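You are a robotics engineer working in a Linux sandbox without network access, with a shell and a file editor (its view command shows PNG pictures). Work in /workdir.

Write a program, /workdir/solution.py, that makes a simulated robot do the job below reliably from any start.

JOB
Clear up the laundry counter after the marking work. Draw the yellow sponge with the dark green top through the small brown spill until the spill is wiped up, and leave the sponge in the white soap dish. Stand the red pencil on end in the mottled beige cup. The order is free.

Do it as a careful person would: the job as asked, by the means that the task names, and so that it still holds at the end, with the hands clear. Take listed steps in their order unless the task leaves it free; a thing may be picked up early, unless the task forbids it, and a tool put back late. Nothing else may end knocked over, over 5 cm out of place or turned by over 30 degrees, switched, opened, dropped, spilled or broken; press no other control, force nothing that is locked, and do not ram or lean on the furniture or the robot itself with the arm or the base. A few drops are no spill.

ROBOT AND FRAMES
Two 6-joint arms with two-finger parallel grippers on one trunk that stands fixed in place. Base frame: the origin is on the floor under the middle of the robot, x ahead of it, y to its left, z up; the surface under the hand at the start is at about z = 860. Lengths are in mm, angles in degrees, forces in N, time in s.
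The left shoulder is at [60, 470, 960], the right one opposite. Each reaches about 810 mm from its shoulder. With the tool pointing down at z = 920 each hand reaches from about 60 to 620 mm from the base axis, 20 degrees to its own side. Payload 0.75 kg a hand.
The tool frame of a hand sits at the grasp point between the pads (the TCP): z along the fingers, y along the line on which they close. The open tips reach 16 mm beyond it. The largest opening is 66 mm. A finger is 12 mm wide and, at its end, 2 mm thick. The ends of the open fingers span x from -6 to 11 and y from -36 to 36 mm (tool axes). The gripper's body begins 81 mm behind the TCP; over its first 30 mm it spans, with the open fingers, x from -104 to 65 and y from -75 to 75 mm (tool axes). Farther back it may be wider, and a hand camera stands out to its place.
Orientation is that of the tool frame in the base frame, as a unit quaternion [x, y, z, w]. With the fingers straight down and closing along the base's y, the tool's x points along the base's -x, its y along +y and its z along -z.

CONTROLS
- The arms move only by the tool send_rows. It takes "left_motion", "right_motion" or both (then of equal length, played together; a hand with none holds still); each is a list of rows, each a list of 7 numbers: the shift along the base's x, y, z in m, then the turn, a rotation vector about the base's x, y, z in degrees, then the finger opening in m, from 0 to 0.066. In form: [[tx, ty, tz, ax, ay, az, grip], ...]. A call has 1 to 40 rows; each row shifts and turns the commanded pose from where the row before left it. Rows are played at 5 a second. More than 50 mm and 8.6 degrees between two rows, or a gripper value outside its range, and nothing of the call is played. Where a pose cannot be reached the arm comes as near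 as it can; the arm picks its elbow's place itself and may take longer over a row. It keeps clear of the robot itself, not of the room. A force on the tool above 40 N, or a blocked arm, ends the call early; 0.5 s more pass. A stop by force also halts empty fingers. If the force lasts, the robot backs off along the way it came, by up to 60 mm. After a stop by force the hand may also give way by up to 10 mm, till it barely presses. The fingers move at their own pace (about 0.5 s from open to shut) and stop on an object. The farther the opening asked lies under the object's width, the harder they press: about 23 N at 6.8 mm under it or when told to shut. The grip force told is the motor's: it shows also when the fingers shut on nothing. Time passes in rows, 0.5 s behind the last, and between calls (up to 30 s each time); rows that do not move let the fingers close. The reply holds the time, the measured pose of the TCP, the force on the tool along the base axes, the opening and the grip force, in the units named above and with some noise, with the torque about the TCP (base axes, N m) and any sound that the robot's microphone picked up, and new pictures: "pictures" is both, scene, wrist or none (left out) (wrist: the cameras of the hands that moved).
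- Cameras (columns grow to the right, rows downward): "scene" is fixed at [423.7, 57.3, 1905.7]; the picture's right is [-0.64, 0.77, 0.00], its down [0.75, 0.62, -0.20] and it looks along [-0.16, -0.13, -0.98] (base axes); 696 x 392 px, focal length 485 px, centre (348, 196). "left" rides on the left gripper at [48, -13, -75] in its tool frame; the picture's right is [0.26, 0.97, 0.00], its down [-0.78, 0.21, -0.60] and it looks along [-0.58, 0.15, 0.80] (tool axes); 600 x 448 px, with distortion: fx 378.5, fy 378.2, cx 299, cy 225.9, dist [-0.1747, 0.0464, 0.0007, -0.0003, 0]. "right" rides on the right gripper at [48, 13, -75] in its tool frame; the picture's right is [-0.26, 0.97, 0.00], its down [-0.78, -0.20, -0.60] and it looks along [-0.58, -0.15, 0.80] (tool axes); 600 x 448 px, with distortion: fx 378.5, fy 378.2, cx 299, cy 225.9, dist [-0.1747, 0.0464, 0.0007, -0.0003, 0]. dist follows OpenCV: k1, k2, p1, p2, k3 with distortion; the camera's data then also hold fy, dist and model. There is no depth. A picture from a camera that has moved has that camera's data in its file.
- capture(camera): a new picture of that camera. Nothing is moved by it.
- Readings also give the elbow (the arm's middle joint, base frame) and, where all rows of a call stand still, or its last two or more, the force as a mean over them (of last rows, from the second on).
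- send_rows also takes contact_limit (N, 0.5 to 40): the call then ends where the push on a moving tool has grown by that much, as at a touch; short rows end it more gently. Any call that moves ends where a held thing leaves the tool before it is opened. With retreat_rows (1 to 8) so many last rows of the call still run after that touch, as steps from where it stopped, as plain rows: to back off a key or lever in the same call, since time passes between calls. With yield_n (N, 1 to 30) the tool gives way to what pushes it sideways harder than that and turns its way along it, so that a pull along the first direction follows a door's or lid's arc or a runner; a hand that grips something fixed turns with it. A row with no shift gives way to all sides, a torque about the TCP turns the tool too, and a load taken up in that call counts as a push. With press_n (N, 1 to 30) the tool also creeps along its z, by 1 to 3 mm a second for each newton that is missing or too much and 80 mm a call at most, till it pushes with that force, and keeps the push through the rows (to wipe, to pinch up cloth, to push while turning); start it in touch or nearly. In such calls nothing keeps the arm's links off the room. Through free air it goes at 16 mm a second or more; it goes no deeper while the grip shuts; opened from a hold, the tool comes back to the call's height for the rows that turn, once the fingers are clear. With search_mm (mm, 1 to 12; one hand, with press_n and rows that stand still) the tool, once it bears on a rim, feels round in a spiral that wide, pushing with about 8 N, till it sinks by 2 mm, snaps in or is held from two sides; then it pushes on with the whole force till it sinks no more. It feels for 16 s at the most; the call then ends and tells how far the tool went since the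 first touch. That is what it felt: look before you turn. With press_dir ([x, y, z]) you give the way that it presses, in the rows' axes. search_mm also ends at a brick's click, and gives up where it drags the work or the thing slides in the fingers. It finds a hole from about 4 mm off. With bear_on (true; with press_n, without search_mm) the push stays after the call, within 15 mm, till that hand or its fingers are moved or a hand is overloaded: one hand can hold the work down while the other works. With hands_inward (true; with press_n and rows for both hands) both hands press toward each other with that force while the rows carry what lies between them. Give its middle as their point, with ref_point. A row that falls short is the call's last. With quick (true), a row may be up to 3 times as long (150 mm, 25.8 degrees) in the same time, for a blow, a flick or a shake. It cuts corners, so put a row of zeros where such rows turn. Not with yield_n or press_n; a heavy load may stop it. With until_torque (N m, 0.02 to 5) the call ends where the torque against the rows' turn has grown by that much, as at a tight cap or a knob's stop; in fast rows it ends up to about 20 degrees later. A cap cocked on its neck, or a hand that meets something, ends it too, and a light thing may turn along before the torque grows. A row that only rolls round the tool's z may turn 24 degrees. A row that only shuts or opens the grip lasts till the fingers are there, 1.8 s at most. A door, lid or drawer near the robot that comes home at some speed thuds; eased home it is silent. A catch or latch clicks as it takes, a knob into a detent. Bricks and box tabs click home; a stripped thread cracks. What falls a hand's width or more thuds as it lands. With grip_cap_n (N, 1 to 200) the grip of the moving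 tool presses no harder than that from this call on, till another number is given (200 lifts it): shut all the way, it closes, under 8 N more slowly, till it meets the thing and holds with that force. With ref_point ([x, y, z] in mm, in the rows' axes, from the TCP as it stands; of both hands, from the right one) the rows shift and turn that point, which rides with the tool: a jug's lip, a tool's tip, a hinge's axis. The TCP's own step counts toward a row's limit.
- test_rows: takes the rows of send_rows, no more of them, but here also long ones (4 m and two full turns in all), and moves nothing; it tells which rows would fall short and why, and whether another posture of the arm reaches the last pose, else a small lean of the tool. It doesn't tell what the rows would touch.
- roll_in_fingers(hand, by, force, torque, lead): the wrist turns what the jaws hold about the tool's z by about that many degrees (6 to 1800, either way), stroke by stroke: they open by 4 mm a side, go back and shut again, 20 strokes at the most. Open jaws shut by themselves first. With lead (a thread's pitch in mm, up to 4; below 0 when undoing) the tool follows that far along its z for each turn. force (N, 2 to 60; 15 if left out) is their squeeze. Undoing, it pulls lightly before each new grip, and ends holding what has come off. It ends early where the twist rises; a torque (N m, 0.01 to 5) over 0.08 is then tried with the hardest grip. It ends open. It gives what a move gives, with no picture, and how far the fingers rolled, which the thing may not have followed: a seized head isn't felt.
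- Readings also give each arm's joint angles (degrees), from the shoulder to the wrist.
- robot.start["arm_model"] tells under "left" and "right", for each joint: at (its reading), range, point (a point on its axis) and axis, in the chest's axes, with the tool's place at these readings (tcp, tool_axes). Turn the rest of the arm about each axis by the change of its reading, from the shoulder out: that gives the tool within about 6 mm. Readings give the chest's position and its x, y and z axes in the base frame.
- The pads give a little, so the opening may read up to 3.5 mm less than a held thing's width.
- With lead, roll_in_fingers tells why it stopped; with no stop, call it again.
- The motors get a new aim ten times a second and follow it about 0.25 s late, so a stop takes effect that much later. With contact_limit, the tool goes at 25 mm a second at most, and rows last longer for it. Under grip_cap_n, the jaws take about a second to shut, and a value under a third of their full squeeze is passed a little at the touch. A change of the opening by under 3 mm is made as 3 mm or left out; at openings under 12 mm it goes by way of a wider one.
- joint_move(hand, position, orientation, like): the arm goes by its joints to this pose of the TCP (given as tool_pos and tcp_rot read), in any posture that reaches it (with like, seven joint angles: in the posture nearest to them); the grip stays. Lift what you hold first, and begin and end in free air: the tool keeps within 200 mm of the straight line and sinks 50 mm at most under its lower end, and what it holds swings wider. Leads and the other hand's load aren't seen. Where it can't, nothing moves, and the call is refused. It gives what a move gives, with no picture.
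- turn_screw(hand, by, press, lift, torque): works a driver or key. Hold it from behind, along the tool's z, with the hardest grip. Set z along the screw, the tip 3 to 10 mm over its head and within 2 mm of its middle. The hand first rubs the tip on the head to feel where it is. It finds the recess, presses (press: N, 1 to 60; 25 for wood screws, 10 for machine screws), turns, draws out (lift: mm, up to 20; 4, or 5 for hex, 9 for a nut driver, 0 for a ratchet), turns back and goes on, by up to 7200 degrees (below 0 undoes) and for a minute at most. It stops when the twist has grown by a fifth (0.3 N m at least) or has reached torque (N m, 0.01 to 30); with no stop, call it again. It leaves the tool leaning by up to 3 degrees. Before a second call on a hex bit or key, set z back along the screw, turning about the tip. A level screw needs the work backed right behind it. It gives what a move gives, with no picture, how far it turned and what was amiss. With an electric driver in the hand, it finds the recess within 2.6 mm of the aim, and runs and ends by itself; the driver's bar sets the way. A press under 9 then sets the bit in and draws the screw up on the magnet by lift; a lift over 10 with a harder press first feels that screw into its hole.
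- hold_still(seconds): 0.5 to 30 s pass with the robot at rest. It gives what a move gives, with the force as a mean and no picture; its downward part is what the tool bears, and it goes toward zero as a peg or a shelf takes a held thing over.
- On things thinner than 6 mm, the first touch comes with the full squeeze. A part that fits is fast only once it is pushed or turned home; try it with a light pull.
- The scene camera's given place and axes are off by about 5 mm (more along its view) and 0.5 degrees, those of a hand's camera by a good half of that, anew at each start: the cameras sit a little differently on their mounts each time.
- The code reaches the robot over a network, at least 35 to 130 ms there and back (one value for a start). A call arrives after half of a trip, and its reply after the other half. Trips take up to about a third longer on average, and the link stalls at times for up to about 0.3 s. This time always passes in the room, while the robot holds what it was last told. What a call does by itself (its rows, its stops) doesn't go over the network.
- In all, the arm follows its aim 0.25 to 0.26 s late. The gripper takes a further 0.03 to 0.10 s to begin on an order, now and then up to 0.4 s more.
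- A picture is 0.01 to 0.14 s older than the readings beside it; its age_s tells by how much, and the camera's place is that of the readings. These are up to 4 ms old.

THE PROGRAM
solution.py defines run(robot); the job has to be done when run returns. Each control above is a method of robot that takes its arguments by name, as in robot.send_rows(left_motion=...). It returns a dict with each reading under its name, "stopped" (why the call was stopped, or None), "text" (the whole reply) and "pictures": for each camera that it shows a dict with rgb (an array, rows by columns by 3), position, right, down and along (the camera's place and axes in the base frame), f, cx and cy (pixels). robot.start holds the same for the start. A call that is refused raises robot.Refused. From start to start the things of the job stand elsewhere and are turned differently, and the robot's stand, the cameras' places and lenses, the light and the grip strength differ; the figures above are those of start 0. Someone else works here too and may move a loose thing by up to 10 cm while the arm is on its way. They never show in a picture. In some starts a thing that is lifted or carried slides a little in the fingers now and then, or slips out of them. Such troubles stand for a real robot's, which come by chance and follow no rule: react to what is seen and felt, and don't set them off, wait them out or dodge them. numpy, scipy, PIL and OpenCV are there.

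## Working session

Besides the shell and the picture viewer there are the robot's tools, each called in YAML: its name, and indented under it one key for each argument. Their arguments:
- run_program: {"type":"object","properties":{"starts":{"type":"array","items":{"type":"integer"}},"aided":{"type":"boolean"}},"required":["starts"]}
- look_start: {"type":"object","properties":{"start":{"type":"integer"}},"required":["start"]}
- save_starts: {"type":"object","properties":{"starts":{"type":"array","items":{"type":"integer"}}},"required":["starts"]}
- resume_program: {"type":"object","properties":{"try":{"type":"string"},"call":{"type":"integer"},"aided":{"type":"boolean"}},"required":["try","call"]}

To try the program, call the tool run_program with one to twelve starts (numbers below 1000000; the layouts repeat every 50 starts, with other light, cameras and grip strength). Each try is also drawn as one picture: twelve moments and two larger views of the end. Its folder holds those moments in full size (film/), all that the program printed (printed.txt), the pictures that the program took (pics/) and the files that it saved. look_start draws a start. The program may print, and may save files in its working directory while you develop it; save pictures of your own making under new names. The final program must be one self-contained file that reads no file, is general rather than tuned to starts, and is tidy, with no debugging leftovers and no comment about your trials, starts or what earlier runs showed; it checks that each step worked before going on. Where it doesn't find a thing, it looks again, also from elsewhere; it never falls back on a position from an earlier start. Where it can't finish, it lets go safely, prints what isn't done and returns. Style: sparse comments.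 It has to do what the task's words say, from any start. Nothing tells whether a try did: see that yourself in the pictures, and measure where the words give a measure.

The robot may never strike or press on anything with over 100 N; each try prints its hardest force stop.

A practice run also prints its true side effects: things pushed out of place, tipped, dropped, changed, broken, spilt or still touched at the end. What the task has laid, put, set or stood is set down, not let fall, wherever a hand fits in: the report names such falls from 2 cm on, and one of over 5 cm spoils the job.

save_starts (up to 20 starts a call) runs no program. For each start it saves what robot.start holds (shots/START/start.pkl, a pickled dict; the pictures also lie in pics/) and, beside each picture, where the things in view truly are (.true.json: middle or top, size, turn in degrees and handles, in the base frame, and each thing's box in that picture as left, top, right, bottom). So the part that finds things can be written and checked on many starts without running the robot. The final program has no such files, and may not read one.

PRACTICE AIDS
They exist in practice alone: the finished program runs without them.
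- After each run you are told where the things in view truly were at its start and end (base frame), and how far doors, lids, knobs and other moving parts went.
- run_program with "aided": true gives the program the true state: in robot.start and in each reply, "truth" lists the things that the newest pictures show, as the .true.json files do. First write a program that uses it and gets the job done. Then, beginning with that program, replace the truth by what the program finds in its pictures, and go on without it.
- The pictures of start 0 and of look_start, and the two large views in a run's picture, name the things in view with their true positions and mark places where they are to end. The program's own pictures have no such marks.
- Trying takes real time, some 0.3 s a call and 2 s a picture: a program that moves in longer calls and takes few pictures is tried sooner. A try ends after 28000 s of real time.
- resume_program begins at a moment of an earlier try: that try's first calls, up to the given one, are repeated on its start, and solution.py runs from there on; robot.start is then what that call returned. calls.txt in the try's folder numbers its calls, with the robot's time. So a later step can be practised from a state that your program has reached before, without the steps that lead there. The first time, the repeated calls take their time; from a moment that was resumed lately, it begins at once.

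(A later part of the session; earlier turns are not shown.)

```bash
cd /workdir && wc -l src/*.py && cat build.sh && cat src/a_geom.py src/b_view.py
```

```text
   93 src/a_geom.py
   95 src/b_view.py
  193 src/c_find.py
  278 src/d_hand.py
  227 src/e_fit.py
  196 src/f_counter.py
  349 src/g_sponge.py
  208 src/h_pencil.py
   32 src/w_run.py
 1671 total
#!/bin/bash
cd /workdir; cat src/[a-w]_*.py "$@" > solution.py; python3 -m py_compile solution.py && wc -l solution.py
"""Wipe the spill with the sponge, leave it in the soap dish, and stand the pencil in the cup."""
import copy
import itertools

import cv2
import numpy as np
from scipy import ndimage
from scipy.optimize import least_squares
from scipy.spatial.transform import Rotation

TABLE = 860.0
UP = np.array([0.0, 0.0, 1.0])
DOWN = np.diag([-1.0, 1.0, -1.0])
OPEN = 66.0
TIP = 16.0


def first(option):
    return option[0]


def turn(vector):
    return Rotation.from_rotvec(np.asarray(vector, float), degrees=True).as_matrix()


def turn_of(matrix):
    return Rotation.from_matrix(matrix).as_rotvec(degrees=True)


def wrap(angle, period=360.0):
    return (angle + period / 2) % period - period / 2


def heading(vector):
    return float(np.degrees(np.arctan2(vector[1], vector[0])))


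def toward(yaw):
    return np.array([np.cos(np.radians(yaw)), np.sin(np.radians(yaw)), 0.0])


def at(xy, z):
    return np.array([xy[0], xy[1], z], float)


def attitude(yaw, pitch=0.0):
    """Fingers down, the camera facing yaw; pitch swings the fingers toward yaw."""
    return turn([0, 0, yaw]) @ turn([0, -pitch, 0]) @ DOWN


def yaw_pitch(rot):
    yaw = heading(rot[:, 1]) - 90
    return yaw, float(np.degrees(np.arctan2(rot[:, 2] @ toward(yaw), -rot[2, 2])))


class Kinematics:
    def __init__(self, model, chest):
        self.used = [i for i, (low, high) in enumerate(model["range"]) if high > low]
        self.zero, self.limits, points, axes = (
            np.array(model[key], float)[self.used] for key in ("at", "range", "point", "axis"))
        self.points = points + chest
        self.axes = axes / np.linalg.norm(axes, axis=1, keepdims=True)
        self.tcp = np.array(model["tcp"]) + chest
        self.rot = Rotation.from_matrix(np.array(model["tool_axes"]).T).as_matrix()

    def forward(self, joints):
        rot, shift, points, axes = np.eye(3), np.zeros(3), [], []
        steps = turn(self.axes * (joints - self.zero)[:, None])
        for point, axis, step in zip(self.points, self.axes, steps):
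            points.append(rot @ point + shift)
            axes.append(rot @ axis)
            shift = shift + rot @ (point - step @ point)
            rot = rot @ step
        tcp, axes = rot @ self.tcp + shift, np.array(axes)
        jacobian = np.vstack([np.radians(np.cross(axes, tcp - np.array(points)).T), axes.T])
        return tcp, rot @ self.rot, jacobian

    def inverse(self, pos, rot, joints):
        """The joint angles for a pose, found from a nearby posture, or None."""
        joints = np.array(joints, float)
        for _ in range(25):
            tcp, now, jacobian = self.forward(joints)
            miss = np.r_[pos - tcp, turn_of(rot @ now.T)]
            if np.abs(miss).max() < 0.02:
                return joints
            step = np.linalg.solve(jacobian.T @ jacobian + 1e-3 * np.eye(6), jacobian.T @ miss)
            joints += step * min(1.0, 20 / np.abs(step).max())
        return None

    def margin(self, joints):
        if joints is None:
            return -1.0
        return float(min((joints - self.limits[:, 0]).min(), (self.limits[:, 1] - joints).min()))


def tones(rgb):
    """Log red/green, log green/blue and log brightness, relative to the counter's wood."""
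    log = np.log(rgb.astype(np.float32) + 6)
    tone = np.dstack([log[..., 0] - log[..., 1], log[..., 1] - log[..., 2], log[..., 1]])
    red, yellow, light = np.moveaxis(tone, 2, 0)
    wood = (red > 0.06) & (red < 0.36) & (yellow > 0.19) & (yellow < 0.55) & (light > 4.4)
    usual = np.median(tone[wood], axis=0) if wood.mean() > 0.02 else [0.15, 0.31, 5.0]
    return tone - np.float32(usual)


def ramp(value, zero, one):
    return np.clip((value - zero) / (one - zero), 0, 1)


def sample(image, uv, border=0.0):
    uv = np.float32(uv)
    return cv2.remap(image, uv[..., 0], uv[..., 1], cv2.INTER_LINEAR, borderValue=(border,) * 3)


class View:
    """A picture with its camera's pose."""

    def __init__(self, picture, rot=None, pos=None):
        self.rgb = picture["rgb"]
        self.tone = tones(self.rgb)
        self.focal = np.array([picture["f"], picture.get("fy", picture["f"])])
        self.centre = np.array([picture["cx"], picture["cy"]])
        self.dist = np.array(picture.get("dist", np.zeros(5)), float)
        axes = np.array([picture["right"], picture["down"], picture["along"]], float).T
        self.rot = Rotation.from_matrix(axes).as_matrix() if rot is None else rot
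        self.pos = np.array(picture["position"], float) if pos is None else pos
        self.free = np.ones(self.rgb.shape[:2], np.float32)

    def project(self, points, rot=None, pos=None):
        rot, pos = (self.rot, self.pos) if rot is None else (rot, pos)
        local = (np.asarray(points, float) - pos) @ rot
        depth = np.maximum(local[..., 2], 1e-3 + 0.2 * np.abs(local[..., :2]).max(-1))
        x, y = local[..., 0] / depth, local[..., 1] / depth
        k1, k2, p1, p2, k3 = self.dist
        r = x * x + y * y
        gain = 1 + r * (k1 + r * (k2 + r * k3))
        return self.centre + self.focal * np.stack(
            [x * gain + 2 * p1 * x * y + p2 * (r + 2 * x * x),
             y * gain + p1 * (r + 2 * y * y) + 2 * p2 * x * y], -1)

    def rays(self, uv):
        flat = ((np.asarray(uv, float) - self.centre) / self.focal).reshape(-1, 1, 2)
        flat = cv2.undistortPointsIter(flat, np.eye(3), self.dist, None, None, (3, 30, 1e-8))[:, 0]
        return np.c_[flat, np.ones(len(flat))] @ self.rot.T

    def hit(self, uv, z):
        rays = self.rays(uv)
        return self.pos + rays * (z - self.pos[2]) / np.minimum(rays[:, 2:], -1e-3)


def edge_offsets(score, free, uv, normals, reach):
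    """Along each normal, where score falls most steeply, and by how much."""
    steps = np.arange(-reach - 2, reach + 3)
    line = uv[:, None] + steps[None, :, None] * normals[:, None]
    profile, seen = sample(score, line), sample(free, line) > 0.99
    fall = (profile[:, :-4] + profile[:, 1:-3] - profile[:, 3:-1] - profile[:, 4:]) / 2
    fall *= seen[:, :-4] & seen[:, 4:]
    best = np.clip(np.argmax(fall * (1 - 0.3 * np.abs(steps[2:-2]) / reach), 1), 1, 2 * reach - 1)
    before, peak, after = (fall[np.arange(len(uv)), best + k] for k in (-1, 0, 1))
    nudge = np.clip(0.5 * (after - before) / np.maximum(2 * peak - before - after, 1e-6), -1, 1)
    return best - reach + nudge, peak * (before > 0) * (after > 0)


def fit_outline(outline, start, spread, stages, free, used=True):
    """Fit the parameters of outline(x) -> (points, points just outside) to edges, in stages of (score, reach).

    Returns them with the share of visible points that lie on an edge, and those edges' summed strength."""
    x, spread = np.array(start, float), np.array(spread, float)
    for score, reach in stages:
        uv, outside = outline(x)
        normals = (outside - uv) / np.linalg.norm(outside - uv, axis=1, keepdims=True)
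        offset, strength = edge_offsets(np.float32(score), free, uv, normals, reach)
        good = (strength > 0.09) & used
        if good.sum() < 8:
            return x, 0.0, 0
        edges, weight = uv + normals * offset[:, None], np.minimum(strength[good], 0.6)

        def misses(x):
            return ((outline(x)[0] - edges) * normals).sum(1)[good]

        def residuals(x):
            miss = misses(x)
            return np.r_[weight * miss / (1 + (miss / (0.3 * reach)) ** 2) ** 0.35, (x - start) / spread]

        x = least_squares(residuals, x, x_scale=spread, max_nfev=8).x
    close = np.abs(misses(x)) < 2.0
    visible = (sample(free, uv[None])[0] > 0.99) & used
    return x, close.sum() / max(1, visible.sum()), weight[close].sum()
```

```bash
cd /workdir && cat src/c_find.py src/d_hand.py
```

```text
CELL = 2.0
CORNER = np.array([200.0, -500.0])
GRID = CORNER + CELL * np.dstack(np.mgrid[:290, :510])

SPONGE = (47.5, 32.5, 7.0)  # half length, half width, corner radius
SPONGE_TOP = TABLE + 32
DISH = (55.0, 40.0, 20.0)
DISH_TOP = TABLE + 16
PENCIL_HALF, PAINT_HALF, PENCIL_RADIUS = 65.0, 51.0, 4.5
CUP_RADIUS, CUP_INSIDE, CUP_TOP, CUP_FLOOR = 35.5, 31.5, TABLE + 90, TABLE + 7


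class Thing:
    def __init__(self, xy, yaw=0.0, score=1.0):
        self.xy, self.yaw, self.score = np.array(xy[:2], float), float(yaw), float(score)

    def local(self, xy):
        return (np.asarray(xy)[..., :2] - self.xy) @ turn([0, 0, self.yaw])[:2, :2]


def cells_of(points):
    return tuple(np.clip(np.int32((points[:, :2] - CORNER) / CELL), 0, np.array(GRID.shape[:2]) - 1).T)


def box_distance(local, shape):
    """Signed distance from a rounded rectangle."""
    over = np.abs(local) - np.array(shape[:2]) + shape[2]
    return np.linalg.norm(np.maximum(over, 0), axis=-1) + np.minimum(over.max(-1), 0) - shape[2]


def green(tone):
    return ramp(tone[..., 0], -0.3, -0.8) * ramp(tone[..., 1], -0.25, 0.0)


def greenish(tone):
    """Green also where it is seen at a slant and looks pale."""
    return ramp(tone[..., 0] - 0.5 * np.minimum(tone[..., 1], 0), -0.13, -0.38)


def grey(tone):
    return ramp(tone[..., 1], -0.05, -0.19) * ramp(np.abs(tone[..., 0] + 0.12), 0.26, 0.16)


def white(tone):
    return grey(tone) * ramp(tone[..., 2], -1.2, -0.6)


def red(tone):
    return ramp(tone[..., 0] - 0.55 * np.maximum(tone[..., 1], 0), 0.2, 0.55)


def brown(tone):
    return ramp(tone[..., 1], 0.25, 0.6) * ramp(tone[..., 0], 0.12, 0.3) * (1 - red(tone))


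def wooden(tone):
    """Bare counter, in light or in shadow."""
    shade = np.clip(-tone[..., 2], 0, 1.2)
    return (ramp(np.abs(tone[..., 0] - 0.06 * shade), 0.2, 0.12)
            * ramp(np.abs(tone[..., 1] - 0.07 * shade - 0.03), 0.24, 0.15)
            * ramp(tone[..., 2], -2.2, -1.7))


def from_above(view, score, z):
    """score and the seen area, resampled onto the counter's grid at height z."""
    uv = view.project(np.dstack([GRID, np.full(GRID.shape[:2], z)]))
    seen = np.float32(sample(view.free, uv) > 0.99)
    return sample(np.float32(score), uv) * seen, seen


def best_box(view, score, z, shape, inner, outer, allowed, step=6, in_view=0.0):
    """The best place for a rounded rectangle with score in the band inner and none in outer."""
    score, seen = from_above(view, score, z)
    reach = int((np.hypot(*shape[:2]) + outer[1]) / CELL) + 1
    offsets = CELL * np.dstack(np.mgrid[-reach:reach + 1, -reach:reach + 1])
    best = Thing((0, 0), 0, -1)
    for yaw in range(0, 180, step):
        distance = box_distance(Thing((0, 0), yaw).local(offsets), shape)
        means = []
        for (low, high), least in ((inner, 0.8), (outer, 0.3)):
            kernel = np.float32((distance > low) & (distance <= high))
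            total, share = (cv2.filter2D(image, -1, kernel / kernel.sum(), borderType=cv2.BORDER_CONSTANT)
                            for image in (score, seen))
            means.append(total / np.maximum(share, least))
        fit = (means[0] - 1.3 * means[1] - 1.5 * np.maximum(in_view - share, 0)) * allowed
        cell = np.unravel_index(np.argmax(fit), fit.shape)
        if fit[cell] > best.score:
            best = Thing(GRID[cell], yaw, fit[cell])
    return best


def region(near=None, radius=160.0):
    inside = (GRID[..., 0] > 240) & (GRID[..., 0] < 730) & (np.abs(GRID[..., 1]) < 470)
    return inside if near is None else inside & (np.linalg.norm(GRID - near, axis=2) < radius)


def find_sponge(view, allowed):
    allowed = allowed & (GRID[..., 1] < 330)
    found = best_box(view, green(view.tone), SPONGE_TOP, SPONGE, (-99, -2), (4, 12), allowed)
    return found if found.score > 0.55 else None


def find_dish(view, allowed):
    found = best_box(view, white(view.tone), DISH_TOP - 4, DISH, (-99, -2), (4, 12), allowed, in_view=0.85)
    return found if found.score > 0.55 else None


def find_pencil(view, allowed):
    score = red(view.tone)
    shape, allowed = (PAINT_HALF, 3.0, 0.0), allowed & (GRID[..., 1] > GRID[..., 0] - 650)
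    found = best_box(view, score, TABLE + PENCIL_RADIUS, shape, (-99, 0), (6, 12), allowed, 4)
    if found.score < 0.35:
        return None
    weight = from_above(view, score, TABLE + PENCIL_RADIUS)[0]
    weight *= box_distance(found.local(GRID), (PAINT_HALF + 15, 10.0, 0.0)) < 0
    points, weight = GRID[weight > 0.3], weight[weight > 0.3]
    middle = np.average(points, 0, weight)
    axis = np.linalg.eigh(np.cov(points.T, aweights=weight))[1][:, 1]
    ends = np.percentile((points - middle) @ axis, [1, 99])
    return Thing(middle + axis * ends.mean(), heading(axis), found.score)


def ring(radius, count=48):
    angles = np.linspace(0, 2 * np.pi, count, endpoint=False)
    return radius * np.c_[np.cos(angles), np.sin(angles)]


def cup_outline(view, xy, rot=None, pos=None):
    """Points on the cup's silhouette, and points just outside them."""
    eye = view.pos if pos is None else pos
    normals = ring(1.0)
    facing = normals @ (eye[:2] - xy) > CUP_RADIUS
    z = np.where(facing, TABLE + 2, CUP_TOP)
    radius = np.where(facing, CUP_RADIUS - 1.5, CUP_RADIUS)[:, None]
    return [view.project(np.c_[xy + normals * (radius + out), z], rot, pos) for out in (0, 1)]


def find_cup(view, allowed):
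    """A pale ring at the rim's height, round a darker inside, on a grey body that stands on wood."""
    light, seen = from_above(view, view.tone[..., 2], CUP_TOP)
    pale = from_above(view, white(view.tone), CUP_TOP)[0]
    votes = np.zeros_like(light)
    for normal in ring(1.0, 32):
        def shifted(image, radius):
            shift = np.float32([[1, 0, -normal[1] * radius / CELL], [0, 1, -normal[0] * radius / CELL]])
            return cv2.warpAffine(image, shift, image.shape[::-1])
        rim = np.maximum(shifted(light, CUP_RADIUS - 1), shifted(light, CUP_RADIUS - 3))
        rise = ramp(rim - shifted(light, CUP_RADIUS - 8), 0.0, 0.2) * shifted(seen, CUP_RADIUS - 8)
        votes += rise * shifted(pale, CUP_RADIUS - 2) / 32
    votes *= allowed
    peaks = np.argwhere((votes == ndimage.maximum_filter(votes, 9)) & (votes > 0.2))
    best, body, wood = None, np.float32(1 - wooden(view.tone)), np.float32(wooden(view.tone))
    for cell in sorted(map(tuple, peaks), key=lambda c: -votes[c])[:12]:
        near = tuple(slice(max(c - 2, 0), c + 3) for c in cell)
        weight = np.maximum(votes[near] - 0.7 * votes[cell], 0).ravel()
        xy = np.average(GRID[near].reshape(-1, 2), 0, weight)
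        edge, outside = cup_outline(view, xy)
        filled = sample(body, (edge - 5 * (outside - edge))[None]).mean()
        alone = sample(wood, (edge + 7 * (outside - edge))[None]).mean()
        score = votes[cell] * (0.4 + 0.6 * filled) * (0.4 + 0.6 * alone)
        if score > 0.3 and (best is None or score > best.score):
            best = Thing(xy, 0, score)
    return best


def find_spill(view, allowed, least=250.0):
    """The grid points of the largest brown patch that lies on wood, or None."""
    wet = (from_above(view, brown(view.tone), TABLE)[0] > 0.5) & allowed
    wood = from_above(view, wooden(view.tone), TABLE)[0]
    labels, count = ndimage.label(ndimage.binary_opening(wet))
    best = None
    for label in range(1, count + 1):
        patch = labels == label
        area = patch.sum() * CELL ** 2
        if least < area < 12000 and (best is None or patch.sum() > len(best)):
            around = ndimage.binary_dilation(patch, iterations=5) & ~ndimage.binary_dilation(patch, iterations=2)
            if wood[around].mean() > 0.65:
                best = GRID[patch]
    return best


def residue(view, spill):
    """The points of a spill that still look browner than the wood round about, and of any patch nearby."""
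    tone, middle, cells = view.tone, spill.mean(0), cells_of(spill)
    stain = from_above(view, tone[..., 0] + tone[..., 1] + 0.13 * np.minimum(tone[..., 2], 0), TABLE)[0]
    wood = from_above(view, wooden(tone), TABLE)[0] > 0.5
    if wood[cells].mean() < 0.7:
        return spill
    left = spill[cv2.GaussianBlur(stain, (0, 0), 2.5)[cells] > np.median(stain[region(middle, 80) & wood]) + 0.22]
    patch = find_spill(view, region(middle, 110), 30)
    return left if patch is None else np.vstack([left, patch])


ARM, WRIST = 604.0, 200.0  # from the shoulder to the wrist, and from there to the grasp point
STRETCH = 575.0  # in a straighter arm the joints' friction alone may read as an overload
FINGERTIP = np.array([8.0, 0.0, TIP])
SOFTNESS = np.array([0.3, 0.4, 0.15, 1.5, 0.6, 0.0])  # degrees per N m, for each joint
FRICTION = np.array([[-0.4, -3.3, -2.1, -0.1, -0.3, 0], [0.4, 1.8, 1.6, 0.1, 0.3, 0]])  # N m
FRICTION_PER_MM = np.array([[0, -0.006, 0, 0, 0, 0], [0, 0.002, 0, 0, 0, 0]])


class Trouble(Exception):
    """A step did not go as planned."""


def finger_outline(view, rot, pos):
    """Points on the silhouette of the open fingertips in a hand's picture, and points just outside."""
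    front, back, outer = np.array([[8.1, 33, TIP], [-1.6, 33, TIP], [8.1, 35.4, TIP]])
    edges = ((outer + [5.9, 11.5, -28], outer), (front, back), (back, back + [-10.1, 2.8, -28]))
    steps = np.linspace(0.1, 0.9, 12)[:, None]
    points, outside = [], []
    for side in (1, -1):
        for start, end in edges:
            uv = view.project((start + (end - start) * steps) * [1, side, 1], rot, pos)
            along = (uv[-1] - uv[0]) / np.linalg.norm(uv[-1] - uv[0])
            points.append(uv)
            outside.append(uv + side * np.array([-along[1], along[0]]))
    return np.vstack(points), np.vstack(outside)


def block(xs, ys, zs):
    """Points that fill a box."""
    axes = [np.linspace(low, high, int((high - low) / 28) + 2) for low, high in (xs, ys, zs)]
    return np.stack(np.meshgrid(*axes), -1).reshape(-1, 3)


BODY = np.vstack([block((-28, 28), (-76, 76), (-108, -81)), block((38, 66), (-26, 26), (-98, -68)),
                  block((-120, -40), (-26, 26), (-140, -90)), block((-45, 45), (-45, 45), (-245, -130))])


def fingers(opening):
    sections = (((-2, 8), (0, 3), TIP), ((-7, 11), (0, 8), 2), ((-12, 14), (0, 14), -12), ((-28, 28), (0, 27), -42))
    return np.array([(x, side * (opening / 2 + y), z)
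                     for xs, ys, z in sections for x in xs for y in ys for side in (1, -1)])


def hull(pos, rot, opening, load=()):
    """Points all over the gripper and what it holds."""
    return pos + np.vstack([BODY, fingers(opening), *load]) @ rot.T


class Hand:
    def __init__(self, robot, side, readings):
        self.robot, self.side, self.readings = robot, side, readings
        self.kin = Kinematics(robot.start["arm_model"][side], np.array(robot.start["chest position"]))
        self.shoulder = self.kin.points[1]
        self.grip, self.load, self.most_stretch = OPEN, [], STRETCH
        self.tilt, self.lift = np.eye(3), 0.0  # how the hand truly lies against its readings
        self.lens = View(robot.start["pictures"][side])
        self.eye_rot, self.eye_pos = self.rot.T @ self.lens.rot, (self.lens.pos - self.pos) @ self.rot

    def read(self, name):
        return np.array(self.readings[f"{self.side}_{name}"], float)

    @property
    def pos(self):
        return self.read("tool_pos") + self.lift * UP

    @property
    def rot(self):
        return self.tilt @ Rotation.from_quat(self.read("tcp_rot")).as_matrix()

    def solve(self, pos, rot, joints):
        return self.kin.inverse(pos - self.lift * UP, self.tilt.T @ rot, joints)

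    @property
    def joints(self):
        rough = self.read("joint angles")[self.kin.used]
        fine = self.solve(self.pos, self.rot, rough)
        return rough if fine is None else fine

    @property
    def width(self):
        return float(self.read("gripper_width"))

    @property
    def holds(self):
        return self.read("gripper_force") > 1.5 and self.width > 3

    def outward(self, pos):
        return heading(np.asarray(pos)[:2] - self.shoulder[:2])

    def posture(self, pos, rot):
        """The joint angles for a pose with the elbow up and the wrist bent forward, or None."""
        wrist = pos - WRIST * rot[:, 2]
        span = wrist - self.shoulder
        if np.linalg.norm(span) > ARM - 7:
            return None
        slope = np.degrees(np.arctan2(np.hypot(*span[:2]), span[2]))
        bend = np.degrees(np.arccos(np.linalg.norm(span) / ARM))
        rest = attitude(self.outward(wrist), 180 - slope - bend).T @ rot
        sign = self.kin.axes[0, 2]
        return self.solve(pos, rot, [sign * self.outward(wrist), slope - bend - 11, 2 * bend + 11,
                                     sign * heading(rest[:, 2]), np.degrees(np.arccos(np.clip(rest[2, 2], -1, 1))),
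                                     sign * heading(rest[2] * [-1, 1, 0])])

    def stretch(self, pos, rot):
        return np.linalg.norm(pos - WRIST * rot[:, 2] - self.shoulder)

    def reaches(self, pos, rot, extra=0.0):
        if self.stretch(pos, rot) > self.most_stretch + extra:
            return False
        joints = self.posture(pos, rot)
        return self.kin.margin(joints) > 2 and joints[4] > 12

    def lean_to_reach(self, pos, rot, pivot, most=40):
        """The least outward lean about pivot that brings a pose within reach, and that pose; or None."""
        for lean in range(0, most + 1, 4):
            swing = turn(-lean * toward(self.outward(pivot) + 90))
            pose = pivot + swing @ (pos - pivot), swing @ rot
            if self.reaches(*pose):
                return lean, pose
        return None

    def above(self, pos, rot, rise):
        found = self.lean_to_reach(pos + rise * UP, rot, pos + rise * UP)
        if not found:
            raise Trouble("a place is out of reach")
        return found[1]

    def sweep(self, postures):
        """Poses on the way through postures, with the joints turning evenly."""
        poses = []
        for start, end in zip([self.joints] + postures, postures):
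            speeds = [self.kin.forward(joints)[2] @ (end - start) for joints in np.linspace(start, end, 5)]
            count = max(max(np.linalg.norm(s[:3]) / 30, np.linalg.norm(s[3:]) / 6, 1) for s in speeds)
            for joints in np.linspace(start, end, int(np.ceil(count)) + 1)[1:]:
                pos, rot, _ = self.kin.forward(joints)
                poses.append((pos + self.lift * UP, self.tilt @ rot))
        return poses

    def line(self, stops, step):
        """Poses on the straight way through stops."""
        poses = []
        for (pos, rot), (next_pos, next_rot) in zip([(self.pos, self.rot)] + stops, stops):
            spin = turn_of(next_rot @ rot.T)
            count = int(max(np.linalg.norm(next_pos - pos) / step, np.linalg.norm(spin) / 6)) + 1
            poses += [(pos + (next_pos - pos) * k, turn(spin * k) @ rot) for k in np.arange(1, count + 1) / count]
        return poses

    def strain(self):
        """How far each joint trails its command, and how far it does so when sliding back or forth."""
        tcp, rot, jacobian = self.kin.forward(self.joints)
        force, lever = self.read("ft_force"), WRIST * rot[:, 2]
        torque = np.degrees(jacobian[:3]).T @ force + jacobian[3:].T @ (
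            1000 * self.read("wrist_torque") - np.cross(lever, force))
        stretch = np.linalg.norm((tcp - lever - self.shoulder)[:2]) - 390
        return -torque / 1000 * SOFTNESS, *((FRICTION + stretch * FRICTION_PER_MM) * SOFTNESS)

    def rows_for(self, poses):
        """Rows through as many poses as one call takes, each joint led by its friction."""
        rows, joints, (lag, low, high) = [], self.joints, self.strain()
        pos, rot, _ = self.kin.forward(joints + lag)
        for count, pose in enumerate(poses, 1):
            last, joints = joints, self.solve(*pose, joints)
            if joints is None:
                raise Trouble("a pose is out of reach")
            step = joints - last
            edge = np.where(step > 0, np.maximum(lag, high), np.minimum(lag, low))
            lag = lag + (edge - lag) * np.minimum(np.abs(step) / 0.15, 1)
            next_pos, next_rot, _ = self.kin.forward(joints + lag)
            shift, spin = next_pos - pos, turn_of(next_rot @ rot.T)
            parts = int(max(np.linalg.norm(shift) / 48, np.linalg.norm(spin) / 8.3)) + 1
            rows += [[*(shift / 1000 / parts), *(spin / parts), self.grip / 1000]] * parts
            pos, rot = next_pos, next_rot
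            if len(rows) > 34:
                break
        return rows[:40], count

    def play(self, poses, **options):
        """Move through poses; the reason for an early stop, or None."""
        for _ in range(12):
            rows, count = self.rows_for(poses)
            stopped = self.send(rows, **options)
            if stopped and ("left the tool" not in stopped or self.load and not self.holds):
                return stopped
            if stopped:  # soft foam sets that stop off without leaving the fingers
                count = np.argmin([np.linalg.norm(pos - self.pos) + 3 * np.linalg.norm(turn_of(rot @ self.rot.T))
                                   for pos, rot in poses[:count]])
            poses = poses[count:]
            if not poses:
                return None
        return "the move did not come to its end"

    def send(self, rows, **options):
        try:
            reply = self.robot.send_rows(**{f"{self.side}_motion": np.array(rows, float).tolist()}, **options)
        except self.robot.Refused as refusal:
            raise Trouble(f"a move was refused ({refusal})") from refusal
        self.readings.update(reply)
        if "passed its limit" in (reply["stopped"] or "") and self.stretch(self.pos, self.rot) > STRETCH - 20:
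            self.most_stretch = max(self.most_stretch - 6, STRETCH - 24)
        return reply["stopped"]

    def rest(self, rows=1, rise=0.0, **options):
        return self.send([[0, 0, rise / rows / 1000, 0, 0, 0, self.grip / 1000]] * rows, **options)

    def go(self, pos, rot=None, step=30.0, **options):
        return self.play(self.line([(pos, self.rot if rot is None else rot)], step), **options)

    def settle(self, pos, rot, tolerance=1.5, tries=6):
        """Work off what the joints' friction and sag leave of a move."""
        for _ in range(tries):
            if np.linalg.norm(pos - self.pos) < tolerance and np.linalg.norm(turn_of(rot @ self.rot.T)) < 1.5:
                break
            self.go(pos, rot)

    def set_grip(self, opening, rows=2, **options):
        self.grip = float(opening)
        return self.rest(rows, **options)

    def look(self):
        self.rest(pictures="wrist")
        view = View(self.readings["pictures"][self.side], self.rot @ self.eye_rot, self.pos + self.rot @ self.eye_pos)
        view.free = self.past_fingers(self.width)
        return view

    def sees(self, points, pos, rot, margin):
        """Whether the camera would show all points from a pose, and nearly all past the open fingers."""
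        uv = self.lens.project(points, rot @ self.eye_rot, pos + rot @ self.eye_pos)
        inside = (uv > margin).all() and (uv < np.array(self.lens.rgb.shape[1::-1]) - margin).all()
        return inside and sample(self.past_fingers(OPEN), uv[None]).mean() > 0.85

    def adopt(self, sighting, top):
        """Correct the hand's tilt and height by a thing known to lie level at top, and return that thing."""
        fix = turn(-sighting.tilt)
        centre = self.pos + fix @ (sighting.centre - self.pos)
        self.tilt, self.lift = fix @ self.tilt, self.lift + top - centre[2]
        return Thing(centre, sighting.yaw)

    def past_fingers(self, opening):
        free = np.full(self.lens.rgb.shape[:2], 255, np.uint8)
        blade = [(8.1, 0, TIP), (-1.6, 0, TIP), (8.1, 2.4, TIP), (19, 24, -36), (19, 0, -36), (-21, 0, -36)]
        root = [(x, y, z) for x in (-28, 28) for y in (0, 27) for z in (-38, -50)]
        for side in (1, -1):
            for corners in (np.array(blade), np.array(root)):
                points = np.vstack([corners * k + corner * (1 - k) for corner in corners for k in (0.25, 0.5, 1)])
                uv = self.lens.project((points + [0, opening / 2, 0]) * [1, side, 1], self.eye_rot, self.eye_pos)
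                cv2.fillConvexPoly(free, cv2.convexHull(np.int32(uv)), 0)
        return np.float32(cv2.erode(free, np.ones((9, 9))) > 0)

    def hide(self, view):
        """Mark what this arm covers in another camera's picture."""
        wrist, elbow = self.pos - WRIST * self.rot[:, 2], self.read("elbow")
        cube = block((-45, 45), (-45, 45), (-45, 45))
        parts = (hull(self.pos, self.rot, self.width, self.load), np.vstack([wrist + cube, elbow + cube]),
                 np.vstack([elbow + cube, self.shoulder + cube]))
        for points in parts:
            cv2.fillConvexPoly(view.free, cv2.convexHull(np.int32(view.project(points))), 0)

    def calibrate(self, views):
        """Find where the camera sits from the open fingertips, the only dark thing common to all views."""
        view = views[0]
        dark = ramp(np.max([v.rgb.max(2) for v in views], 0).astype(np.float32), 170, 30)
        soft = cv2.GaussianBlur(dark, (0, 0), 2)

        def contrast(pos):
            uv, outside = finger_outline(view, self.eye_rot, pos)
            normals = 4 * (outside - uv)
            return (sample(soft, (uv - normals)[None]) - sample(soft, (uv + normals)[None])).mean()

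        shifts = np.arange(-9, 9.1, 1.5)
        rough = max((self.eye_pos + self.eye_rot @ [a, b, 0] for a in shifts for b in shifts), key=contrast)
        x, share, _ = fit_outline(
            lambda x: finger_outline(view, self.eye_rot @ turn(x[3:]), rough + x[:3]), np.zeros(6),
            [4, 4, 4, 0.3, 0.3, 0.3], [(dark, reach) for reach in (10, 5, 3)], np.ones_like(dark))
        if share > 0.6:
            self.eye_pos, self.eye_rot = rough + x[:3], self.eye_rot @ turn(x[3:])
        return share > 0.6
```

```bash
cd /workdir && cat src/e_fit.py
```

```text
def box_rim(shape, spacing=3.0):
    """Points round a rounded rectangle, and their outward normals."""
    points, normals = [], []
    inner = np.array(shape[:2]) - shape[2]
    for k, corner in enumerate(([1, 1], [-1, 1], [-1, -1], [1, -1])):
        for angle in np.arange(90 * k + 15, 90 * k + 90, 30):
            normals.append(toward(angle)[:2])
            points.append(inner * corner + shape[2] * normals[-1])
        normal, along = toward(90 * k + 90)[:2], toward(90 * k + 180)[:2]
        for step in np.arange(spacing / 2, 2 * inner[k % 2], spacing):
            normals.append(normal)
            points.append(inner * corner + shape[2] * normal + step * along)
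    return np.array(points), np.array(normals)


def outline_of(thing, shape, heights):
    rim = thing.xy + box_rim(shape, 10)[0] @ turn([0, 0, thing.yaw])[:2, :2].T
    return np.vstack([np.c_[rim, np.full(len(rim), z)] for z in heights])


class Sighting(Thing):
    """A box's top as fitted in a hand's picture."""

    def __init__(self, centre, rot, score=1.0):
        super().__init__(centre, heading(rot[:, 0]), score)
        self.centre, self.rot = centre, rot
        self.tilt = turn_of(rot @ turn([0, 0, -self.yaw]))


class BoxFit:
    """Fits a box, of which the sides that face the camera show edges at the given depths under its top."""

    def __init__(self, view, guess, shape, top, depths):
        self.view, self.middle, self.yaw = view, at(guess.xy, top), guess.yaw
        self.across = toward(heading(self.middle - view.pos) + 90)
        points, normals = box_rim(shape)
        facing = ((guess.local(view.pos) - points) * normals).sum(1) > 0
        parts = [(~facing, 0.0)] + [(facing, depth) for depth in depths]
        self.points = np.vstack([np.c_[points, np.full(len(points), -depth)][part] for part, depth in parts])
        self.normals = np.vstack([np.c_[normals, np.zeros(len(points))][part] for part, _ in parts])
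        self.far = np.arange(len(self.points)) < (~facing).sum()

    def pose(self, x):
        tilt = x[3] * self.across + x[4] * np.cross(self.across, UP)
        return self.middle + x[:3], turn(tilt) @ turn([0, 0, self.yaw + x[5]])

    def outline(self, x):
        centre, rot = self.pose(x)
        return [self.view.project(centre + (self.points + out * self.normals) @ rot.T) for out in (0.0, 0.5)]

    def fit(self, start, tilts, score, reaches, used=True):
        stages = [(score, reach) for reach in reaches]
        return fit_outline(self.outline, start, [30, 30, 15, *tilts, 10], stages, self.view.free, used)

    def result(self, x, share, support):
        self.view.dbg = self.outline(x)[0]
        return Sighting(*self.pose(x), share) if share > 0.7 and support > 20 else None


def largest_patch(mask):
    labels = ndimage.label(mask)[0]
    return np.argwhere(labels == 1 + np.argmax(np.bincount(labels.ravel(), minlength=2)[1:]))[:, ::-1]


def rough_place(view, score, guess, shape, top):
    return best_box(view, score, top, shape, (-99, -2), (4, 12), region(guess.xy, 60))


def fit_sponge(view, guess, top=SPONGE_TOP, tilt=4.0):
    score = greenish(view.tone)
    box = BoxFit(view, rough_place(view, score, guess, SPONGE, top), SPONGE, top, [7.0])
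    return box.result(*box.fit(np.zeros(6), [tilt, tilt], score, (40, 30, 20, 12, 6, 3, 3)))


def fit_dish(view, guess):
    """The near wall may look white or mirror the wood, so its rim and foot are sought together."""
    pale, blue, fits = grey(view.tone), view.tone[..., 2] - view.tone[..., 1], []
    for place in (rough_place(view, pale, guess, DISH, DISH_TOP), guess):
        box = BoxFit(view, place, DISH, DISH_TOP, [1.0, 14.5])
        rough = box.fit(np.zeros(6), [1, 2], pale, (30, 20, 12, 6), box.far)[0]
        for tilt in np.arange(-7, 7.1, 1.4):
            x = box.fit(np.r_[rough[:3], tilt, rough[4:]], [0.05, 2], pale, (12, 5), box.far)[0]
            fits.append((box, *box.fit(x, [4, 4], blue, (6, 4, 3))))
    return BoxFit.result(*max(fits, key=lambda fit: fit[3] * fit[2]))


def fit_held(view, centre, rot, spread=(5, 0.6, 2, 2, 0.6, 1)):
    """The sponge's top near where it should be between the fingers, which dent the middle of its sides."""
    inside = copy.copy(view)
    inside.rot, inside.pos = rot.T @ view.rot, (view.pos - centre) @ rot
    score = greenish(view.tone)
    patch = largest_patch(ndimage.binary_opening(score * view.free > 0.5, iterations=3))
    if not len(patch):
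        return None
    filled = cv2.fillConvexPoly(np.zeros_like(score), cv2.convexHull(np.int32(patch)), 1.0)
    box = BoxFit(inside, Thing((0, 0)), SPONGE, 0.0, [7.0])
    stages = [(filled, reach) for reach in (70, 50, 30, 15)] + [(score, reach) for reach in (10, 6, 4)]
    x, share, support = fit_outline(box.outline, np.zeros(6), spread, stages, view.free, np.abs(box.points[:, 0]) > 27)
    view.dbg = box.outline(x)[0]; view.raw = x, share, support
    if share < 0.5 or support < 10:
        return None
    shift, spin = box.pose(x)
    return Sighting(centre + rot @ shift, rot @ spin, share)


def rim_shows(view, sponge):
    """Whether the dish's rim is seen round the sponge."""
    points, normals = box_rim(DISH)
    bands = [at(sponge.xy, DISH_TOP) + np.c_[points + out * normals, np.zeros(len(points))] @ turn([0, 0, sponge.yaw]).T
             for out in range(-8, 7, 2)]
    return (sample(white(view.tone), view.project(np.array(bands))).max(0) > 0.4).mean() > 0.35


def paint_pixels(view, near):
    """The pixels of the largest red patch among those for which near holds."""
    mask = red(view.tone) * view.free > 0.5
    uv = np.argwhere(mask)[:, ::-1]
    if len(uv):
        mask[uv[:, 1], uv[:, 0]] = near(uv)
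    return largest_patch(ndimage.binary_closing(mask, iterations=2))


def long_axis(points, way):
    """Both ends of a strip of points; the second lies toward way."""
    middle, axis = points.mean(0), np.linalg.eigh(np.cov(points.T))[1][:, -1]
    axis *= 1 if axis @ way > 0 else -1
    return middle + np.percentile((points - middle) @ axis, [0.5, 99.5])[:, None] * axis


def fit_pencil(view, guess, yaw):
    """The pencil from close by, where only the end that points toward yaw need be seen."""
    def laid(uv):
        return view.hit(uv, TABLE + PENCIL_RADIUS)[:, :2]

    uv = paint_pixels(view, lambda uv: box_distance(guess.local(laid(uv)), (PAINT_HALF + 25, 22.0, 0.0)) < 0)
    if len(uv) < 600:
        return None
    start, end = long_axis(laid(uv), toward(yaw)[:2])
    return Thing(end - (PAINT_HALF + 2) * toward(heading(end - start))[:2], heading(end - start))


def cup_edges():
    """Edges of the cup seen from -x and above, about the middle of its rim, and the way to their darker side."""
    round_, sides = np.c_[ring(1.0, 36), np.zeros(36)], np.array([[0, 1.0, 0], [0, -1.0, 0]])
    far, near = round_[round_[:, 0] > -0.1], round_[round_[:, 0] < -0.2]
    parts = [(CUP_RADIUS * far, far), (CUP_INSIDE * round_, -round_),
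             ((CUP_RADIUS - 1.5) * near + (TABLE - CUP_TOP) * UP, near)]
    parts += [((CUP_RADIUS - 0.01 * depth) * sides - depth * UP, sides) for depth in range(6, 88, 5)]
    return [np.vstack(column) for column in zip(*parts)]


def fit_cup(view, guess):
    """The cup from the side: it is bluer than the wood and the shadows, and its rim is the brightest part."""
    points, darker = cup_edges()
    middle = at(guess.xy, CUP_TOP)

    def outline(x):
        rot = turn([x[3], x[4], 0]) @ turn([0, 0, heading(middle + x[:3] - view.pos)])
        return [view.project(middle + x[:3] + (points + out * darker) @ rot.T) for out in (0.0, 0.5)]

    blue = view.tone[..., 2] - view.tone[..., 1]
    slope = np.dstack(np.gradient(cv2.GaussianBlur(blue, (0, 0), 1.6))[::-1])
    slope = np.float32(slope * (view.free / (0.02 + np.linalg.norm(slope, axis=2)))[..., None])
    uv, outside = outline(np.zeros(5))
    normals = (outside - uv) / np.linalg.norm(outside - uv, axis=1, keepdims=True)
    distance, starts = np.linalg.norm((middle - view.pos)[:2]), []
    frames = np.array([turn([0, 0, heading(middle - view.pos) + np.degrees(aside / distance)])
                       for aside in range(-120, 121, 2)])
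    for farther in range(-112, 113, 16):
        places = np.array([(distance + farther, 0, CUP_TOP + higher - view.pos[2]) for higher in range(-36, 37, 2)])
        votes = np.array([-(sample(slope, view.project(view.pos + (places[:, None] + points) @ frame.T)) * normals).sum(2).mean(1)
                          for frame in frames])
        frame, place = np.unravel_index(np.argmax(votes), votes.shape)
        starts.append((votes.max(), view.pos + frames[frame] @ places[place] - middle))
    fits = [fit_outline(outline, np.r_[start, 0, 0], [30, 30, 30, 3, 3], [(blue, reach) for reach in (7, 5, 4, 3)], view.free)
            for vote, start in sorted(starts, key=first)[-6:] if vote > 0.25]
    x, share, _ = max(fits, key=lambda fit: fit[2], default=(np.zeros(5), 0, 0))
    view.dbg = outline(x)[0]
    return Sighting(middle + x[:3], turn([x[3], x[4], 0]), share) if share > 0.45 else None


def seen_from_cup(view, cup):
    """The view with its camera placed as it stands to the middle of the cup's rim."""
    moved = copy.copy(view)
    moved.rot, moved.pos = cup.rot.T @ view.rot, (view.pos - cup.centre) @ cup.rot
    return moved


def pencil_rays(view):
    """Rays to the upper and the lower end of the red that shows over the cup, in a view seen from the cup; or None."""
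    ahead = toward(heading(-view.pos))

    def beside_cup(uv):
        rays = view.rays(uv)
        return view.pos - rays * (view.pos @ ahead) / np.maximum(rays @ ahead, 0.1)[:, None]

    uv = paint_pixels(view, lambda uv: np.linalg.norm(beside_cup(uv) - 50 * UP, axis=1) < 150)
    if len(uv) < 40:
        return None
    rays = long_axis(beside_cup(uv), -UP) - view.pos
    return rays / np.linalg.norm(rays, axis=1, keepdims=True)


def hanging_pencil(views):
    """The pencil's lower end, and the way it points, from two views seen from the cup; or None."""
    rays = [pencil_rays(view) for view in views]
    if any(pair is None for pair in rays):
        return None
    across = [np.eye(3) - np.outer(low, low) for _, low in rays]
    end = np.linalg.solve(sum(across), sum(a @ view.pos for a, view in zip(across, views)))
    way = np.cross(*(np.cross(*pair) for pair in rays))
    way *= -np.sign(way[2]) / np.linalg.norm(way)
    if np.linalg.norm(across[0] @ (end - views[0].pos)) > 6:
        return None
    return end + (PENCIL_HALF - PAINT_HALF) * way, way


def pencil_in_cup(view, cup):
    """Whether the red goes out of sight behind the near half of the cup's rim."""
    view = seen_from_cup(view, cup)
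    rays = pencil_rays(view)
    if rays is None:
        return False
    spot = view.pos - rays[1] * view.pos[2] / rays[1][2]
    return np.linalg.norm(spot) < CUP_RADIUS + 12 and spot @ toward(heading(view.pos)) > -8
```

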